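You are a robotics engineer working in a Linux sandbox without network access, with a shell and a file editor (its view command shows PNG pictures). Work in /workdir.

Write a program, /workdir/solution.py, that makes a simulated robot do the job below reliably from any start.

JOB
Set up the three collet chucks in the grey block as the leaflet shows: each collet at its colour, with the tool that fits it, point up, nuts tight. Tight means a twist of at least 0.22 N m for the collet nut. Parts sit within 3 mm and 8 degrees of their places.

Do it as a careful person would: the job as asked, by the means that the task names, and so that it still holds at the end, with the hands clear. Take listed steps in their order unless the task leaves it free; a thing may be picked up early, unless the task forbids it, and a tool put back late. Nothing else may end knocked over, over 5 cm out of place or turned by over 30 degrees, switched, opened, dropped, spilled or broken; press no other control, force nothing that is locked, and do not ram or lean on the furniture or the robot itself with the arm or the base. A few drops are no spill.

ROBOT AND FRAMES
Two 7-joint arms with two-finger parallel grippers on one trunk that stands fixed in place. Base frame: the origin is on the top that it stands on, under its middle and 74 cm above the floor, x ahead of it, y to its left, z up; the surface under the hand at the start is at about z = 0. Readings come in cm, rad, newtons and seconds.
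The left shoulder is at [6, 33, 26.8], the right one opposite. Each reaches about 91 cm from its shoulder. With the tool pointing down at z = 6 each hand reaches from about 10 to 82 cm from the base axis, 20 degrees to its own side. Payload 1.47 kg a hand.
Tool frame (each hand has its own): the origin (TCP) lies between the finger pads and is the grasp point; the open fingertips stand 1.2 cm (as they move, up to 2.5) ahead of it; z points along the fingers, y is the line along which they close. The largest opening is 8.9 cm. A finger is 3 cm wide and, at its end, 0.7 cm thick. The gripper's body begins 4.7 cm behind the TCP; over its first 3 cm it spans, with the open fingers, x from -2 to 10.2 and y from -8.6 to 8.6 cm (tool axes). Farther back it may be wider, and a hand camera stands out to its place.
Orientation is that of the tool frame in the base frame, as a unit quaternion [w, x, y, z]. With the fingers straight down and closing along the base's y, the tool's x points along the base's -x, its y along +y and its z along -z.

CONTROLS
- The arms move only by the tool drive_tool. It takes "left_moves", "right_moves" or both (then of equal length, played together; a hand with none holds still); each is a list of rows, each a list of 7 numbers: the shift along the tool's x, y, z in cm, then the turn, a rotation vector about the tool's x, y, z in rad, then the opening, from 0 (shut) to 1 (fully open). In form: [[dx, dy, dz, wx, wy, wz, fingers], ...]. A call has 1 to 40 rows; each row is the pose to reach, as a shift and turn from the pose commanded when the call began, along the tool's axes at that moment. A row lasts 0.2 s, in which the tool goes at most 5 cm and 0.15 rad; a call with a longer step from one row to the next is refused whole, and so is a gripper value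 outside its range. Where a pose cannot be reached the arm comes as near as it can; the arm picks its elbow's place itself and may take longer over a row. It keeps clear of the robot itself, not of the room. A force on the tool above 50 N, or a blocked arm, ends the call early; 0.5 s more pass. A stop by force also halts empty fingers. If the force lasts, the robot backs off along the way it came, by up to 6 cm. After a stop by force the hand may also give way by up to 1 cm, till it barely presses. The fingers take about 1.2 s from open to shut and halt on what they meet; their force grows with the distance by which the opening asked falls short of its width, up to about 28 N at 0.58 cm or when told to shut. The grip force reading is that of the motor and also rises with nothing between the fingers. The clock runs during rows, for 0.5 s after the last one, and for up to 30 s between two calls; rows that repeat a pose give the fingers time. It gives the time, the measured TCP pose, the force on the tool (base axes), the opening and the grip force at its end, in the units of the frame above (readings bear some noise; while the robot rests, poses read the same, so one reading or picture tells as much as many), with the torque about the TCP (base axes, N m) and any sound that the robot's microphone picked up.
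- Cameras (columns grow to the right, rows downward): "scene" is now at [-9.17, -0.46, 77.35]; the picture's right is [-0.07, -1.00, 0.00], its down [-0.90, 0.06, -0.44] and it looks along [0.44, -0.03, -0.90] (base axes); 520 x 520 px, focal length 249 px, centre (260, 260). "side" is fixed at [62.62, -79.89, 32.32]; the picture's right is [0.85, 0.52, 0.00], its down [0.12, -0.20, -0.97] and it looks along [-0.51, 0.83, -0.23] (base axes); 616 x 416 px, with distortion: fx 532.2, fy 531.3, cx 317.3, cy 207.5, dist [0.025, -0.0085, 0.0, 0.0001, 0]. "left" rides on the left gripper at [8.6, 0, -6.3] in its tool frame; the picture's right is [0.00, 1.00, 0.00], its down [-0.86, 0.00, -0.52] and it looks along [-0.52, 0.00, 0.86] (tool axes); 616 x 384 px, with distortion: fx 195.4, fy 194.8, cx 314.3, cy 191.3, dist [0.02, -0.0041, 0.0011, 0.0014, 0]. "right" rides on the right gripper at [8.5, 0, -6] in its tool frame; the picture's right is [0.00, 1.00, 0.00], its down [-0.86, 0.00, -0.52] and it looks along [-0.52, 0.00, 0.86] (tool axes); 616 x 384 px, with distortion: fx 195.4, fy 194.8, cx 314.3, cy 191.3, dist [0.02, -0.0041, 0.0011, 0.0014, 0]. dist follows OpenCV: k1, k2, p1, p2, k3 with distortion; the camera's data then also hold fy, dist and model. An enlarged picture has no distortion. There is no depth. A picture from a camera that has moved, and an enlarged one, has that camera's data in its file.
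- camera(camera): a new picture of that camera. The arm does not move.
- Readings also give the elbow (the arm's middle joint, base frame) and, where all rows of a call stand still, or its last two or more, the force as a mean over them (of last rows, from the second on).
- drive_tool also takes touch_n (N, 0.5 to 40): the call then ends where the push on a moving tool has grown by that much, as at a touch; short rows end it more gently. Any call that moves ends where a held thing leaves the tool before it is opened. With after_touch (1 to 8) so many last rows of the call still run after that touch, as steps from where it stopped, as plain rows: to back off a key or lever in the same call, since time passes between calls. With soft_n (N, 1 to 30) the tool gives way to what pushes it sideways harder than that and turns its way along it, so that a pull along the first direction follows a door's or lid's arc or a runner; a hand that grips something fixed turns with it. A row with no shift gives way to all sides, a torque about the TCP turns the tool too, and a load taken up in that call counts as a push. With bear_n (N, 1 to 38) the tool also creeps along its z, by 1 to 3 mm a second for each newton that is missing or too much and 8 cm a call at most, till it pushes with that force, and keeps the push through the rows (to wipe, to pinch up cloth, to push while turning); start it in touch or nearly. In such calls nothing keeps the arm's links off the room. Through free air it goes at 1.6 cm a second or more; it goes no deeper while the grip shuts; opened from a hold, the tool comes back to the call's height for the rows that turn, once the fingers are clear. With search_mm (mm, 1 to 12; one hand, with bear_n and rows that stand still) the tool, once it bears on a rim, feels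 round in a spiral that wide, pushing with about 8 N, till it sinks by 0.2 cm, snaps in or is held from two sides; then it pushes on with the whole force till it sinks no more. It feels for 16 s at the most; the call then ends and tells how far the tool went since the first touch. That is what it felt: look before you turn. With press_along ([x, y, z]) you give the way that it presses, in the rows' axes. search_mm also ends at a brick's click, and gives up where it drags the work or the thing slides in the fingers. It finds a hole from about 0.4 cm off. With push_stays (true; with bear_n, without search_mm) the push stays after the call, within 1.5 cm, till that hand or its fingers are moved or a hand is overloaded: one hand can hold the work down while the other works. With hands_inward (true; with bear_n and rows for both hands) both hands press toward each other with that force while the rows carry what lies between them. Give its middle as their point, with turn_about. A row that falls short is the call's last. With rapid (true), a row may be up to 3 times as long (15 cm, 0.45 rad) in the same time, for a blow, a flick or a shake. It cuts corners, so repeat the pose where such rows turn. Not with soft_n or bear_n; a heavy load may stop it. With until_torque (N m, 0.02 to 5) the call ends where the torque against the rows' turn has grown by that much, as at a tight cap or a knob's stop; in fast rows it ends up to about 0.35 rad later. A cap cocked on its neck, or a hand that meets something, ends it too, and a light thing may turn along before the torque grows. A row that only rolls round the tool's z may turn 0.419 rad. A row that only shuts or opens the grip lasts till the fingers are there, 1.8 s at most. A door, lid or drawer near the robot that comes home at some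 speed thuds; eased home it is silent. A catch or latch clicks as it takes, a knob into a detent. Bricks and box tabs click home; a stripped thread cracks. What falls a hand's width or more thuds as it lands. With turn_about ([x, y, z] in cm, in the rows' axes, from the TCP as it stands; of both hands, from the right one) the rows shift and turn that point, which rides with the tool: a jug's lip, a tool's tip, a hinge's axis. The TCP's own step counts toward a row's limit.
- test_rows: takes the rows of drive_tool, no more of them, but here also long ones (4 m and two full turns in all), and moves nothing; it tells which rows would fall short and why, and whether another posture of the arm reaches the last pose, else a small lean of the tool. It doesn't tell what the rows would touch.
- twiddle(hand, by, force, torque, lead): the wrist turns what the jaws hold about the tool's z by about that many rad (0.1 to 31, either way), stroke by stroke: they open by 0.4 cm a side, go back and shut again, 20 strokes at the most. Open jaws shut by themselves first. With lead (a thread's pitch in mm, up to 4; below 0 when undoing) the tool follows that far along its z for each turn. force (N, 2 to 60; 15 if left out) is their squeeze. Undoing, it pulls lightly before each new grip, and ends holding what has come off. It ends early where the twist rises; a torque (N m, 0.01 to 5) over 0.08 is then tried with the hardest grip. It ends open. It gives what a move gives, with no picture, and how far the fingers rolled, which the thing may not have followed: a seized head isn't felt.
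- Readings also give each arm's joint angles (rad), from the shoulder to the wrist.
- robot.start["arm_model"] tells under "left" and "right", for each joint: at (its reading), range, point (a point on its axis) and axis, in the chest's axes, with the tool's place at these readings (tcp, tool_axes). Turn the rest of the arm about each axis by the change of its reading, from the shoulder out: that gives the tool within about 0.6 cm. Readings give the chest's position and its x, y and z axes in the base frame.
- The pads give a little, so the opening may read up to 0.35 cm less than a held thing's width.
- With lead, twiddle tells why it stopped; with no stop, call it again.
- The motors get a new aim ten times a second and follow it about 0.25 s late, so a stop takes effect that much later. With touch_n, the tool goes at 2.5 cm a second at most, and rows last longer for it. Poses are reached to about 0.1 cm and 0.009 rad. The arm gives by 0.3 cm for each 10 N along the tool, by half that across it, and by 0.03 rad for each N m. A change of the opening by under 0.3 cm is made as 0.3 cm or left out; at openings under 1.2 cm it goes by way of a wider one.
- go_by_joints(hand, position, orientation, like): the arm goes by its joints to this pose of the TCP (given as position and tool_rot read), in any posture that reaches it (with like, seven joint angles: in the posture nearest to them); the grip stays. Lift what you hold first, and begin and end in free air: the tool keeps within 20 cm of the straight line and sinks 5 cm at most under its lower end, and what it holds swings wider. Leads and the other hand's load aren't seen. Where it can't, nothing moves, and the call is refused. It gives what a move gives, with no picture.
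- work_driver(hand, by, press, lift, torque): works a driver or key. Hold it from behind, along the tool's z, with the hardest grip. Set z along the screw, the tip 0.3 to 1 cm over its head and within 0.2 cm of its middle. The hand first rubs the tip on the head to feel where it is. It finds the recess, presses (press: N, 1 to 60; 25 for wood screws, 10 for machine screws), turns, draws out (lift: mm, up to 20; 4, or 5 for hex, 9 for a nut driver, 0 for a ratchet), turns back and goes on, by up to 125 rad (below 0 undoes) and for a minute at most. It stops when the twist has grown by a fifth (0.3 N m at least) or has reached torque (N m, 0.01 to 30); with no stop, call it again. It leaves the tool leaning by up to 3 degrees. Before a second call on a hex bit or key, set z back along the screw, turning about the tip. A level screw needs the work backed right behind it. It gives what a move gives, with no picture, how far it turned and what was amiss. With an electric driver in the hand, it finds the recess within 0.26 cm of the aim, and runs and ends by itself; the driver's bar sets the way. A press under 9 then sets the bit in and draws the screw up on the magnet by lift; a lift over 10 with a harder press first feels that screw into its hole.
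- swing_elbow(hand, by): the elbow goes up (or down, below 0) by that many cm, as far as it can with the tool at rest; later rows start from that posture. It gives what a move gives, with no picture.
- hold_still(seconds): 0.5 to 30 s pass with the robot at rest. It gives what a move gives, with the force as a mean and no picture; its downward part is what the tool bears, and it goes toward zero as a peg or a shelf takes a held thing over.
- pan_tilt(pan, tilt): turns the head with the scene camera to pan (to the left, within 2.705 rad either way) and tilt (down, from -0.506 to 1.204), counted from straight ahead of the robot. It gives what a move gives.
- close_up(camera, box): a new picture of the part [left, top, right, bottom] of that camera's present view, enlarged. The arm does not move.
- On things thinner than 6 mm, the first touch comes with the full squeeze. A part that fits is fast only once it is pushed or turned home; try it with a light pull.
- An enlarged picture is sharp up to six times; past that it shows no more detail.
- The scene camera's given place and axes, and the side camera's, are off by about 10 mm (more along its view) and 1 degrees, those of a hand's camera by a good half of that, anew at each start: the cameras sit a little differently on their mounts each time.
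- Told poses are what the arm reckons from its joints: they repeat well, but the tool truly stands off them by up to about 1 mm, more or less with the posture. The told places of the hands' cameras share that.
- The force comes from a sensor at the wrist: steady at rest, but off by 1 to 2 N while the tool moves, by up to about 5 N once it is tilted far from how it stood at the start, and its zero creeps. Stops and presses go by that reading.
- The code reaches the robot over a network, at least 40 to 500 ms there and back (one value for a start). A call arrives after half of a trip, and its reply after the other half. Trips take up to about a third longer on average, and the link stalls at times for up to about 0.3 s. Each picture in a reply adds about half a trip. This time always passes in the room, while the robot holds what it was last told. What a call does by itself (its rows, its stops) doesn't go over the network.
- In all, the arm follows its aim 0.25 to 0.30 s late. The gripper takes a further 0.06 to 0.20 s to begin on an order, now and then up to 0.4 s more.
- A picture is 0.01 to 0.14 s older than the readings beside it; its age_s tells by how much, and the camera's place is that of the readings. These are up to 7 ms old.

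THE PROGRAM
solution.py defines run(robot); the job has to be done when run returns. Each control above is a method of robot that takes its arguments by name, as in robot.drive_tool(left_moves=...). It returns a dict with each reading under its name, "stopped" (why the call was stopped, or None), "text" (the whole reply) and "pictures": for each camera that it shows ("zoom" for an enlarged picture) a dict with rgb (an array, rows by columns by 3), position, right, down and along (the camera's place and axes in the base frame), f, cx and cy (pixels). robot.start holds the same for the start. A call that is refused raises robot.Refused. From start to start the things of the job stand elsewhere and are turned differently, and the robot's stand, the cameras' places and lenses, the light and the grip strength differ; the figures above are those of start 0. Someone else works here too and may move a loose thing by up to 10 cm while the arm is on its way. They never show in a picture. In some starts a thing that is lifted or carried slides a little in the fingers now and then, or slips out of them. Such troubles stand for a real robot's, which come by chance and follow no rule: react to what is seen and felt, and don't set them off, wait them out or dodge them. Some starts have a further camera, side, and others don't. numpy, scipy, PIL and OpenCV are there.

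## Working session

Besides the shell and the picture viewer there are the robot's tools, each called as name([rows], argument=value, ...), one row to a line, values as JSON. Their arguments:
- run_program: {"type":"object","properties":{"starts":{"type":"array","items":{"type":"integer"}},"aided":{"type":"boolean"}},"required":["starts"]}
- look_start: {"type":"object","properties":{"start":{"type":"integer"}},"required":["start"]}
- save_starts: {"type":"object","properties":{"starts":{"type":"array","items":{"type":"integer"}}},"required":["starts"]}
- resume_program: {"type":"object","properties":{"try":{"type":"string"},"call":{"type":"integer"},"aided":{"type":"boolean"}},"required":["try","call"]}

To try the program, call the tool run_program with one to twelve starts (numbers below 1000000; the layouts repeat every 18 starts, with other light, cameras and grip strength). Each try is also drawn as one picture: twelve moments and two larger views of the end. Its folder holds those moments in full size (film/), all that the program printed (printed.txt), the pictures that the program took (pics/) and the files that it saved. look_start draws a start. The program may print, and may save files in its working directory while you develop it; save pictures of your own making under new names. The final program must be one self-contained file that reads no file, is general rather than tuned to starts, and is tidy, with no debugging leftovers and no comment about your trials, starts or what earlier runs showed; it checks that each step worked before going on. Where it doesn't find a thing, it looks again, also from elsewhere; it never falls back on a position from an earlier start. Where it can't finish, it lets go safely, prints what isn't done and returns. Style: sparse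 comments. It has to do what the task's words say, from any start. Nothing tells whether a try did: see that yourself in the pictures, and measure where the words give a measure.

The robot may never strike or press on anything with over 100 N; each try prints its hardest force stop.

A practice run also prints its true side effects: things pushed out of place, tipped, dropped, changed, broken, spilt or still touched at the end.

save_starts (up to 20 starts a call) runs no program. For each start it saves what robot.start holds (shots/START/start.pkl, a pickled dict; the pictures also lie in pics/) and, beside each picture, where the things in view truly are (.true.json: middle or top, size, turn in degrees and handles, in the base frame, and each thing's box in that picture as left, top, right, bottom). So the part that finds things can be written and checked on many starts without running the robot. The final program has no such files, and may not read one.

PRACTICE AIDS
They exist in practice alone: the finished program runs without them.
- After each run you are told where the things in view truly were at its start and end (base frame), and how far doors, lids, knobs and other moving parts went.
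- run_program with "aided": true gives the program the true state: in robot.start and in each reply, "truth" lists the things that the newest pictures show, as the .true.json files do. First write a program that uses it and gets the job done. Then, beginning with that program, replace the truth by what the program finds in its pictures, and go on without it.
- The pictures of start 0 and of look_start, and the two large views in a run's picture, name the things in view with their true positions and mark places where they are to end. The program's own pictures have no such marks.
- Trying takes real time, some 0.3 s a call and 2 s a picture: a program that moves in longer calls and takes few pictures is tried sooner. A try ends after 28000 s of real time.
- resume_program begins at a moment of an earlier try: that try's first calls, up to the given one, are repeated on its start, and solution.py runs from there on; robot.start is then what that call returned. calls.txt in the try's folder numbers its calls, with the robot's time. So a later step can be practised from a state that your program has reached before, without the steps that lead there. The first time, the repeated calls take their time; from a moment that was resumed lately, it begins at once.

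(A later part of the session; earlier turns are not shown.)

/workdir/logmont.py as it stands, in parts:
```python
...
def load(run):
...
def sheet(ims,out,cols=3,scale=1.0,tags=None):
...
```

run_program(starts=[19,20,21,22,23,24,25,26,27], aided=true)

```text
start 19: the program ran to its end; ended at 122 s after 81 calls; force stops 0; side effects: none; picture: runs/009_start19/film.png
truly, at the start (base frame, cm): collet chuck middle [19.3, 34.7, 4.8], turned -175.0 degrees; red collet middle [6.0, -10.2, 1.7], turned 57.0 degrees; gold drill middle [47.7, -18.7, 4.9], turned -107.0 degrees; collet chuck middle [43.6, 24.6, 4.8], turned 170.0 degrees; blue collet middle [6.9, -22.0, 1.7], turned -61.0 degrees; silver reamer middle [46.3, -23.3, 4.9], turned -107.0 degrees; collet chuck middle [36.9, 25.8, 4.8], turned 82.0 degrees; yellow collet middle [14.8, -7.9, 1.7], turned 5.0 degrees; black tap middle [49.1, -14.1, 4.9], turned -107.0 degrees; collet nut middle [40.9, -5.6, 1.0], turned 135.0 degrees; collet nut middle [26.7, -21.3, 1.0], turned -102.0 degrees; collet nut middle [38.9, -19.3, 1.0], turned 171.0 degrees; chuck carrier block middle [30.5, 34.0, 2.7], turned -90.0 degrees; collet chuck leaflet middle [61.0, 17.9, 13.3], turned -96.0 degrees; drill block middle [47.7, -18.7, 1.5], turned -107.0 degrees
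truly, at the end (base frame, cm): collet chuck middle [19.3, 34.7, 4.8], turned -175.0 degrees; red collet middle [6.0, -10.2, 1.7], turned 57.0 degrees; gold drill middle [47.7, -18.7, 4.9], turned -107.0 degrees; collet chuck middle [43.6, 24.6, 4.8], turned 170.0 degrees; blue collet middle [6.9, -22.0, 1.7], turned -61.0 degrees; silver reamer middle [46.3, -23.3, 4.9], turned -107.0 degrees; collet chuck middle [36.9, 25.8, 4.8], turned 82.0 degrees; yellow collet middle [14.8, -7.9, 1.7], turned 5.0 degrees; black tap middle [49.1, -14.1, 4.9], turned -107.0 degrees; collet nut middle [40.9, -5.6, 1.0], turned 135.0 degrees; collet nut middle [26.7, -21.3, 1.0], turned -102.0 degrees; collet nut middle [38.9, -19.3, 1.0], turned 171.0 degrees
block [24.815  5.931  5.36 ]
t 83

start 20: the program ran to its end; ended at 131 s after 90 calls; force stops 0; side effects: none; picture: runs/009_start20/film.png
truly, at the start (base frame, cm): collet chuck middle [39.8, 11.4, 4.8], turned 152.0 degrees; red collet middle [16.6, -33.8, 1.7], turned -151.0 degrees; gold drill middle [40.3, -37.9, 4.9], turned -92.0 degrees; collet chuck middle [18.9, 9.3, 5.4], turned -72.0 degrees; blue collet middle [15.9, -46.7, 1.7], turned 11.0 degrees; silver reamer middle [40.1, -42.7, 4.9], turned -92.0 degrees; collet chuck middle [40.4, 0.4, 4.8], turned -152.0 degrees; yellow collet middle [17.8, -25.7, 1.7], turned -82.0 degrees; black tap middle [40.4, -33.1, 4.9], turned -92.0 degrees; collet nut middle [46.9, -32.0, 1.0], turned 82.0 degrees; collet nut middle [23.0, -40.0, 1.0], turned -89.0 degrees; collet nut middle [47.9, -58.5, 1.0], turned 149.0 degrees; drill block middle [40.3, -37.9, 1.5], turned -92.0 degrees; collet chuck leaflet middle [64.8, -21.8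, 13.3], turned -91.0 degrees; chuck carrier block middle [18.9, 9.3, 2.7], turned -72.0 degrees
truly, at the end (base frame, cm): collet chuck middle [39.8, 11.4, 4.8], turned 152.0 degrees; red collet middle [16.6, -33.8, 1.7], turned -151.0 degrees; gold drill middle [40.3, -37.9, 4.9], turned -92.0 degrees; collet chuck middle [18.9, 9.3, 5.4], turned -72.0 degrees; blue collet middle [15.9, -46.7, 1.7], turned 11.0 degrees; silver reamer middle [40.1, -42.7, 4.9], turned -92.0 degrees; collet chuck middle [40.4, 0.4, 4.8], turned -152.0 degrees; yellow collet middle [17.8, -25.7, 1.7], turned -82.0 degrees; black tap middle [40.4, -33.1, 4.9], turned -92.0 degrees; collet nut middle [46.9, -32.0, 1.0], turned 82.0 degrees; collet nut middle [23.0, -40.0, 1.0], turned -89.0 degrees; collet nut middle [47.9, -58.5, 1.0], turned 149.0 degrees
block [ 27.261 -19.575   5.36 ]
t 90

start 21: the program ran to its end; ended at 103 s after 75 calls; force stops 0; side effects: none; picture: runs/009_start21/film.png
truly, at the start (base frame, cm): collet chuck middle [13.0, -1.0, 4.8], turned -78.0 degrees; red collet middle [10.4, -43.0, 1.7], turned -157.0 degrees; gold drill middle [41.1, -53.5, 4.9], turned -84.0 degrees; collet chuck middle [43.3, -5.3, 4.8], turned 174.0 degrees; blue collet middle [2.4, -60.3, 1.7], turned 170.0 degrees; silver reamer middle [41.6, -58.2, 4.9], turned -84.0 degrees; collet chuck middle [39.1, -22.6, 4.8], turned 92.0 degrees; yellow collet middle [17.1, -41.1, 1.7], turned -111.0 degrees; black tap middle [40.6, -48.7, 4.9], turned -84.0 degrees; collet nut middle [29.7, -37.3, 1.0], turned -92.0 degrees; collet nut middle [33.3, -57.8, 1.0], turned 2.0 degrees; collet nut middle [38.7, -66.2, 1.0], turned -124.0 degrees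; chuck carrier block middle [25.5, -1.0, 2.7], turned -90.0 degrees; collet chuck leaflet middle [57.5, -37.7, 13.3], turned -86.0 degrees
truly, at the end (base frame, cm): collet chuck middle [13.0, -1.0, 4.8], turned -78.0 degrees; red collet middle [10.4, -43.0, 1.7], turned -157.0 degrees; gold drill middle [41.1, -53.5, 4.9], turned -84.0 degrees; collet chuck middle [43.3, -5.3, 4.8], turned 174.0 degrees; blue collet middle [2.4, -60.3, 1.7], turned 170.0 degrees; silver reamer middle [41.6, -58.2, 4.9], turned -84.0 degrees; collet chuck middle [39.1, -22.6, 4.8], turned 92.0 degrees; yellow collet middle [17.1, -41.1, 1.7], turned -111.0 degrees; black tap middle [40.6, -48.7, 4.9], turned -84.0 degrees; collet nut middle [29.7, -37.3, 1.0], turned -92.0 degrees; collet nut middle [33.3, -57.8, 1.0], turned 2.0 degrees; collet nut middle [38.7, -66.2, 1.0], turned -124.0 degrees
block [ 22.816 -29.98    5.36 ]
no cal left 90
t 74

start 22: the program ran to its end; ended at 109 s after 73 calls; force stops 0; side effects: none; picture: runs/009_start22/film.png
truly, at the start (base frame, cm): collet chuck middle [47.1, 5.4, 4.8], turned 158.0 degrees; red collet middle [13.0, -49.7, 1.7], turned -122.0 degrees; gold drill middle [44.3, -54.2, 4.9], turned -103.0 degrees; collet chuck middle [28.6, 5.1, 2.2], turned -72.0 degrees; blue collet middle [35.0, -56.5, 1.7], turned 89.0 degrees; silver reamer middle [43.2, -58.9, 4.9], turned -103.0 degrees; collet chuck middle [26.4, -4.9, 2.2], turned 56.0 degrees; yellow collet middle [34.8, -41.6, 1.7], turned 64.0 degrees; black tap middle [45.3, -49.5, 4.9], turned -103.0 degrees; collet nut middle [17.5, -39.9, 1.0], turned -19.0 degrees; collet nut middle [31.9, -50.6, 1.0], turned -83.0 degrees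; collet nut middle [40.4, -66.3, 1.0], turned -118.0 degrees; collet chuck leaflet middle [57.6, -23.9, 13.3], turned -92.0 degrees; chuck carrier block middle [17.9, 7.5, 2.7], turned -68.0 degrees
truly, at the end (base frame, cm): collet chuck middle [47.1, 5.4, 4.8], turned 158.0 degrees; red collet middle [13.0, -49.7, 1.7], turned -122.0 degrees; gold drill middle [44.3, -54.2, 4.9], turned -103.0 degrees; collet chuck middle [28.6, 5.1, 2.2], turned -72.0 degrees; blue collet middle [35.0, -56.5, 1.7], turned 89.0 degrees; silver reamer middle [43.2, -58.9, 4.9], turned -103.0 degrees; collet chuck middle [26.4, -4.9, 2.2], turned 56.0 degrees; yellow collet middle [34.8, -41.6, 1.7], turned 64.0 degrees; black tap middle [45.3, -49.5, 4.9], turned -103.0 degrees; collet nut middle [17.5, -39.9, 1.0], turned -19.0 degrees; collet nut middle [31.9, -50.6, 1.0], turned -83.0 degrees; collet nut middle [40.4, -66.3, 1.0], turned -118.0 degrees
block [ 25.989 -23.504   5.36 ]
no cal left -90
no cal left 90
t 74

start 23: the program ran to its end; ended at 149 s after 84 calls; force stops 0; side effects: none; picture: runs/009_start23/film.png
truly, at the start (base frame, cm): collet chuck middle [45.9, 39.1, 4.8], turned 90.0 degrees; red collet middle [12.5, -11.8, 1.7], turned 147.0 degrees; gold drill middle [43.5, -8.2, 4.9], turned -67.0 degrees; collet chuck middle [22.4, 28.6, 5.4], turned -119.0 degrees; blue collet middle [5.3, -15.5, 1.7], turned -155.0 degrees; silver reamer middle [45.4, -12.6, 4.9], turned -67.0 degrees; collet chuck middle [45.6, 17.8, 4.8], turned -77.0 degrees; yellow collet middle [27.9, -18.2, 1.7], turned 37.0 degrees; black tap middle [41.6, -3.8, 4.9], turned -67.0 degrees; collet nut middle [33.1, -11.7, 1.0], turned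 -6.0 degrees; collet nut middle [33.7, -23.4, 1.0], turned -108.0 degrees; collet nut middle [19.2, -30.1, 1.0], turned -32.0 degrees; collet chuck leaflet middle [59.7, 9.9, 13.3], turned -90.0 degrees; drill block middle [43.5, -8.2, 1.5], turned -67.0 degrees; chuck carrier block middle [22.4, 28.6, 2.7], turned -119.0 degrees
truly, at the end (base frame, cm): collet chuck middle [45.9, 39.1, 4.8], turned 90.0 degrees; red collet middle [12.5, -11.8, 1.7], turned 147.0 degrees; gold drill middle [43.5, -8.2, 4.9], turned -67.0 degrees; collet chuck middle [22.4, 28.6, 5.4], turned -119.0 degrees; blue collet middle [5.3, -15.5, 1.7], turned -155.0 degrees; silver reamer middle [45.4, -12.6, 4.9], turned -67.0 degrees; collet chuck middle [45.6, 17.8, 4.8], turned -77.0 degrees; yellow collet middle [27.9, -18.2, 1.7], turned 37.0 degrees; black tap middle [41.6, -3.8, 4.9], turned -67.0 degrees; collet nut middle [33.1, -11.7, 1.0], turned -6.0 degrees; collet nut middle [33.7, -23.4, 1.0], turned -108.0 degrees; collet nut middle [19.2, -30.1, 1.0], turned -32.0 degrees
block [26.549  3.99   5.36 ]
t 96

start 24: the program ran to its end; ended at 117 s after 75 calls; force stops 0; side effects: none; picture: runs/009_start24/film.png
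truly, at the start (base frame, cm): collet chuck middle [14.9, 21.7, 2.1], turned -119.0 degrees; red collet middle [17.6, -40.6, 1.7], turned 27.0 degrees; gold drill middle [36.7, -33.1, 4.9], turned -72.0 degrees; collet chuck middle [28.4, 6.3, 4.8], turned 23.0 degrees; blue collet middle [17.5, -50.2, 1.7], turned -7.0 degrees; silver reamer middle [38.2, -37.7, 4.9], turned -72.0 degrees; collet chuck middle [32.0, -7.5, 4.8], turned -98.0 degrees; yellow collet middle [4.2, -19.7, 1.7], turned 110.0 degrees; black tap middle [35.2, -28.5, 4.9], turned -72.0 degrees; collet nut middle [28.0, -32.7, 1.0], turned 98.0 degrees; collet nut middle [22.9, -40.7, 1.0], turned -6.0 degrees; collet nut middle [26.7, -52.7, 1.0], turned 160.0 degrees; collet chuck leaflet middle [55.5, -12.3, 13.3], turned -97.0 degrees
truly, at the end (base frame, cm): collet chuck middle [14.9, 21.7, 2.1], turned -119.0 degrees; red collet middle [17.6, -40.6, 1.7], turned 27.0 degrees; gold drill middle [36.7, -33.1, 4.9], turned -72.0 degrees; collet chuck middle [28.4, 6.3, 4.8], turned 23.0 degrees; blue collet middle [17.5, -50.2, 1.7], turned -7.0 degrees; silver reamer middle [38.2, -37.7, 4.9], turned -72.0 degrees; collet chuck middle [32.0, -7.5, 4.8], turned -98.0 degrees; yellow collet middle [4.2, -19.7, 1.7], turned 110.0 degrees; black tap middle [35.2, -28.5, 4.9], turned -72.0 degrees; collet nut middle [28.0, -32.7, 1.0], turned 98.0 degrees; collet nut middle [22.9, -40.7, 1.0], turned -6.0 degrees; collet nut middle [26.7, -52.7, 1.0], turned 160.0 degrees
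block [ 21.789 -20.206   5.36 ]
t 79

start 25: the program ran to its end; ended at 151 s after 83 calls; force stops 0; side effects: none; picture: runs/009_start25/film.png
truly, at the start (base frame, cm): collet chuck middle [37.6, 27.7, 4.8], turned 177.0 degrees; red collet middle [7.1, -24.9, 1.7], turned -93.0 degrees; gold drill middle [39.5, -39.2, 4.9], turned -101.0 degrees; collet chuck middle [32.1, 6.2, 4.8], turned -87.0 degrees; blue collet middle [18.5, -41.8, 1.7], turned 134.0 degrees; silver reamer middle [38.5, -43.9, 4.9], turned -101.0 degrees; collet chuck middle [18.7, 8.4, 2.2], turned -98.0 degrees; yellow collet middle [18.3, -33.4, 1.7], turned -15.0 degrees; black tap middle [40.4, -34.5, 4.9], turned -101.0 degrees; collet nut middle [33.1, -24.3, 1.0], turned 175.0 degrees; collet nut middle [26.4, -31.6, 1.0], turned 99.0 degrees; collet nut middle [33.0, -54.7, 1.0], turned 42.0 degrees; chuck carrier block middle [25.5, 19.0, 2.7], turned -90.0 degrees; collet chuck leaflet middle [58.0, -7.7, 13.3], turned -92.0 degrees; drill block middle [39.5, -39.2, 1.5], turned -101.0 degrees
truly, at the end (base frame, cm): collet chuck middle [37.6, 27.7, 4.8], turned 177.0 degrees; red collet middle [7.1, -24.9, 1.7], turned -93.0 degrees; gold drill middle [39.5, -39.2, 4.9], turned -101.0 degrees; collet chuck middle [32.1, 6.2, 4.8], turned -87.0 degrees; blue collet middle [18.5, -41.8, 1.7], turned 134.0 degrees; silver reamer middle [38.5, -43.9, 4.9], turned -101.0 degrees; collet chuck middle [18.7, 8.4, 2.2], turned -98.0 degrees; yellow collet middle [18.3, -33.4, 1.7], turned -15.0 degrees; black tap middle [40.4, -34.5, 4.9], turned -101.0 degrees; collet nut middle [33.1, -24.3, 1.0], turned 175.0 degrees; collet nut middle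 [26.4, -31.6, 1.0], turned 99.0 degrees; collet nut middle [33.0, -54.7, 1.0], turned 42.0 degrees
block [ 22.079 -10.913   5.36 ]
t 96

start 26: the program ran to its end; ended at 116 s after 83 calls; force stops 0; side effects: none; picture: runs/009_start26/film.png
truly, at the start (base frame, cm): collet chuck middle [37.3, 25.8, 4.8], turned 168.0 degrees; red collet middle [35.2, -32.2, 1.7], turned -137.0 degrees; gold drill middle [44.5, -28.1, 4.9], turned -102.0 degrees; collet chuck middle [35.4, 17.1, 4.8], turned -130.0 degrees; blue collet middle [18.1, -45.6, 1.7], turned -76.0 degrees; silver reamer middle [43.5, -32.8, 4.9], turned -102.0 degrees; collet chuck middle [24.9, 5.1, 5.4], turned -95.0 degrees; yellow collet middle [17.4, -28.6, 1.7], turned 61.0 degrees; black tap middle [45.5, -23.4, 4.9], turned -102.0 degrees; collet nut middle [34.5, -21.3, 1.0], turned 95.0 degrees; collet nut middle [28.5, -39.0, 1.0], turned 122.0 degrees; collet nut middle [37.5, -53.5, 1.0], turned -64.0 degrees; collet chuck leaflet middle [60.2, -19.0, 13.3], turned -91.0 degrees; drill block middle [44.5, -28.1, 1.5], turned -102.0 degrees; chuck carrier block middle [25.5, 11.9, 2.7], turned -95.0 degrees
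truly, at the end (base frame, cm): collet chuck middle [37.3, 25.8, 4.8], turned 168.0 degrees; red collet middle [35.2, -32.2, 1.7], turned -137.0 degrees; gold drill middle [44.5, -28.1, 4.9], turned -102.0 degrees; collet chuck middle [35.4, 17.1, 4.8], turned -130.0 degrees; blue collet middle [18.1, -45.6, 1.7], turned -76.0 degrees; silver reamer middle [43.5, -32.8, 4.9], turned -102.0 degrees; collet chuck middle [24.9, 5.1, 5.4], turned -95.0 degrees; yellow collet middle [17.4, -28.6, 1.7], turned 61.0 degrees; black tap middle [45.5, -23.4, 4.9], turned -102.0 degrees; collet nut middle [34.5, -21.3, 1.0], turned 95.0 degrees; collet nut middle [28.5, -39.0, 1.0], turned 122.0 degrees; collet nut middle [37.5, -53.5, 1.0], turned -64.0 degrees
block [ 28.305 -14.34    5.36 ]
t 83

start 27: the program ran to its end; ended at 154 s after 83 calls; force stops 0; side effects: none; picture: runs/009_start27/film.png
truly, at the start (base frame, cm): collet chuck middle [13.2, 24.1, 4.8], turned 143.0 degrees; red collet middle [16.9, -23.1, 1.7], turned -3.0 degrees; gold drill middle [48.5, -31.5, 4.9], turned -95.0 degrees; collet chuck middle [47.1, 5.6, 4.8], turned 12.0 degrees; blue collet middle [27.7, -43.0, 1.7], turned -162.0 degrees; silver reamer middle [48.1, -36.2, 4.9], turned -95.0 degrees; collet chuck middle [38.5, 2.5, 4.8], turned 135.0 degrees; yellow collet middle [19.8, -29.1, 1.7], turned 45.0 degrees; black tap middle [48.9, -26.7, 4.9], turned -95.0 degrees; collet nut middle [36.4, -27.0, 1.0], turned 30.0 degrees; collet nut middle [41.6, -39.1, 1.0], turned -99.0 degrees; collet nut middle [23.0, -52.7, 1.0], turned -126.0 degrees; chuck carrier block middle [30.5, 14.0, 2.7], turned -90.0 degrees; drill block middle [48.5, -31.5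, 1.5], turned -95.0 degrees; collet chuck leaflet middle [64.6, -10.1, 13.3], turned -91.0 degrees
truly, at the end (base frame, cm): collet chuck middle [13.2, 24.1, 4.8], turned 143.0 degrees; red collet middle [16.9, -23.1, 1.7], turned -3.0 degrees; gold drill middle [48.5, -31.5, 4.9], turned -95.0 degrees; collet chuck middle [47.1, 5.6, 4.8], turned 12.0 degrees; blue collet middle [27.7, -43.0, 1.7], turned -162.0 degrees; silver reamer middle [48.1, -36.2, 4.9], turned -95.0 degrees; collet chuck middle [38.5, 2.5, 4.8], turned 135.0 degrees; yellow collet middle [19.8, -29.1, 1.7], turned 45.0 degrees; black tap middle [48.9, -26.7, 4.9], turned -95.0 degrees; collet nut middle [36.4, -27.0, 1.0], turned 30.0 degrees; collet nut middle [41.6, -39.1, 1.0], turned -99.0 degrees; collet nut middle [23.0, -52.7, 1.0], turned -126.0 degrees
block [ 25.618 -15.165   5.36 ]
t 96
```

```bash
cd /workdir && python3 - <<'EOF'
from logmont import *
ims=[];tags=[]
for s in range(19,28):
    L=load(f'runs/009_start{s}/log.pkl')
    for e in (L[2],L[5],[e for e in L if e['tag']=='survey right'][0]):
        im=e['rgb']; 
        if im.shape[0]==520: im=cv2.resize(im,(384,384),interpolation=cv2.INTER_AREA)
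        ims.append(im);tags.append(f"{s} {e['tag']}")
rows=[np.hstack(ims[3*k:3*k+3]) for k in range(9)]
sheet(rows[:5],'v/a1.png',1,1,tags[::3]); sheet(rows[5:],'v/a2.png',1,1,tags[15::3])
EOF
```

```text
Traceback (most recent call last):
  File "<stdin>", line 9, in <module>
ValueError: all the input array dimensions except for the concatenation axis must match exactly, but along dimension 0, the array at index 0 has size 384 and the array at index 1 has size 385
```

View /workdir/v/a1.png

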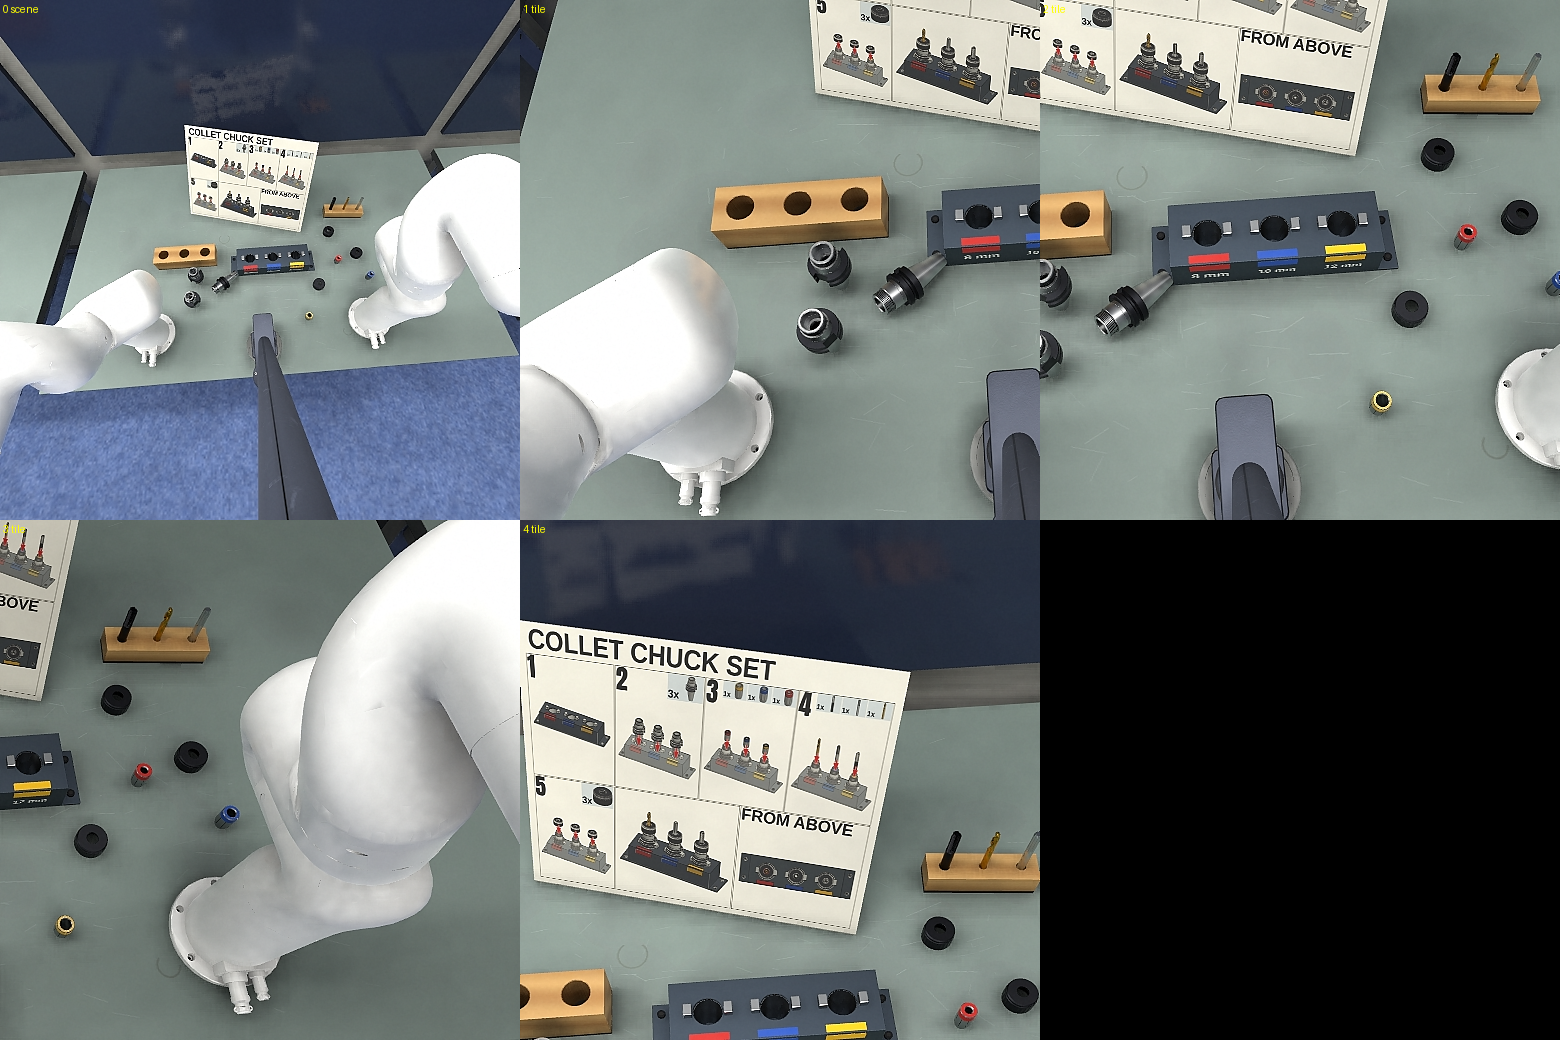

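View /workdir/v/a2.png

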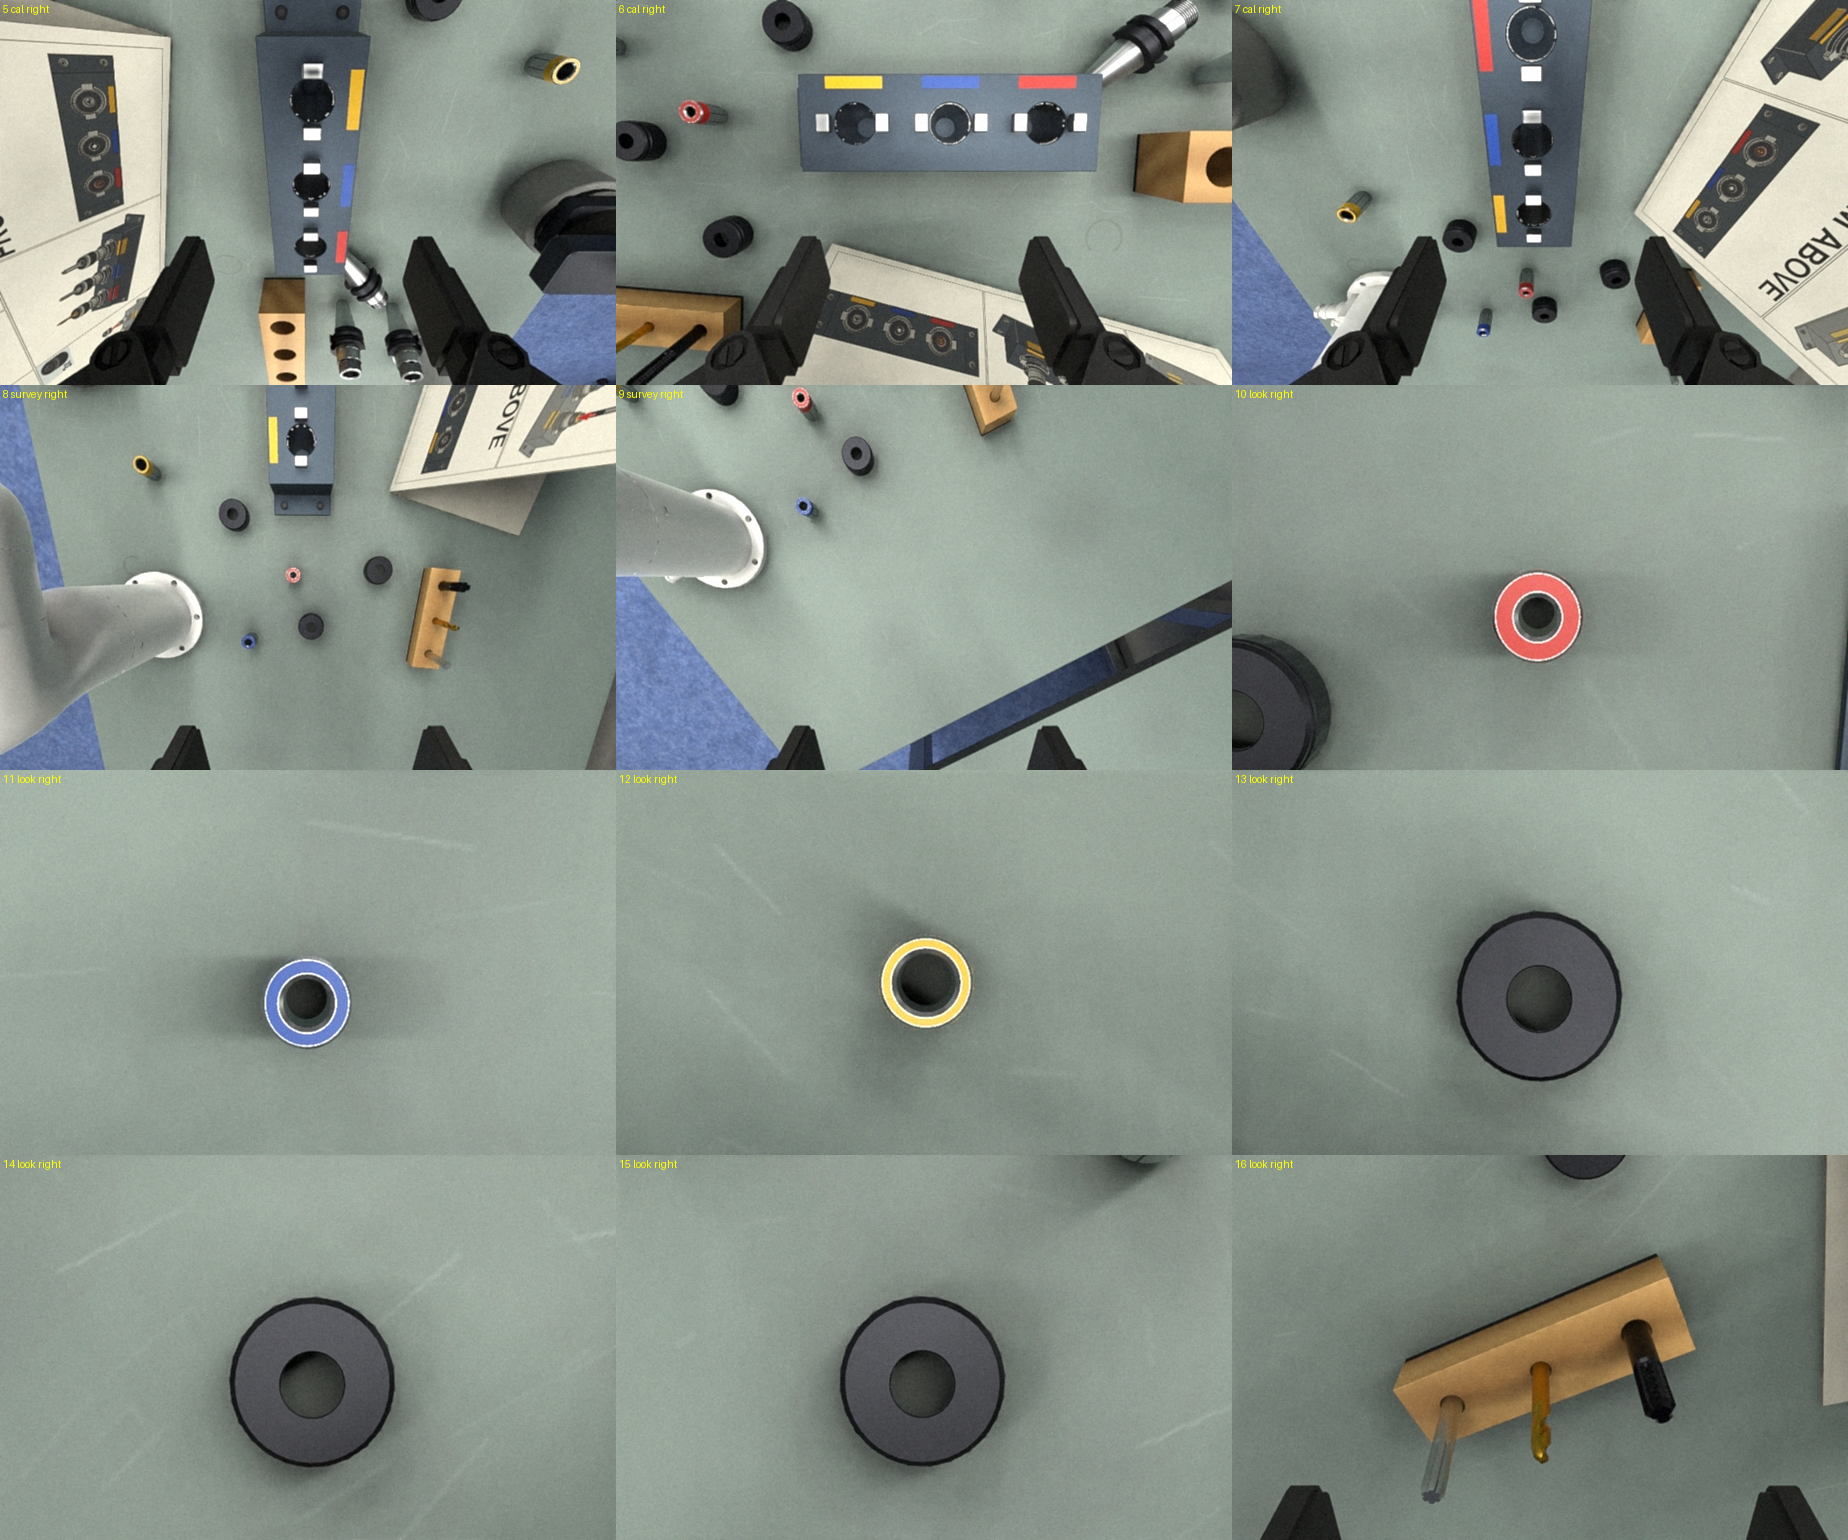

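```bash
cd /workdir && rm v/a1.png v/a2.png; python3 - <<'EOF'
from logmont import *
rows=[];tags=[]
for s in range(19,28):
    L=load(f'runs/009_start{s}/log.pkl')
    ims=[cv2.resize(e['rgb'],(int(e['rgb'].shape[1]*230/e['rgb'].shape[0]),230),interpolation=cv2.INTER_AREA) for e in (L[2],L[5],[e for e in L if e['tag']=='look left'][0])]
    rows.append(np.hstack(ims)); tags.append(s)
sheet(rows,'v/a1.png',2,1,tags)
EOF
```

```text
(no output)
```

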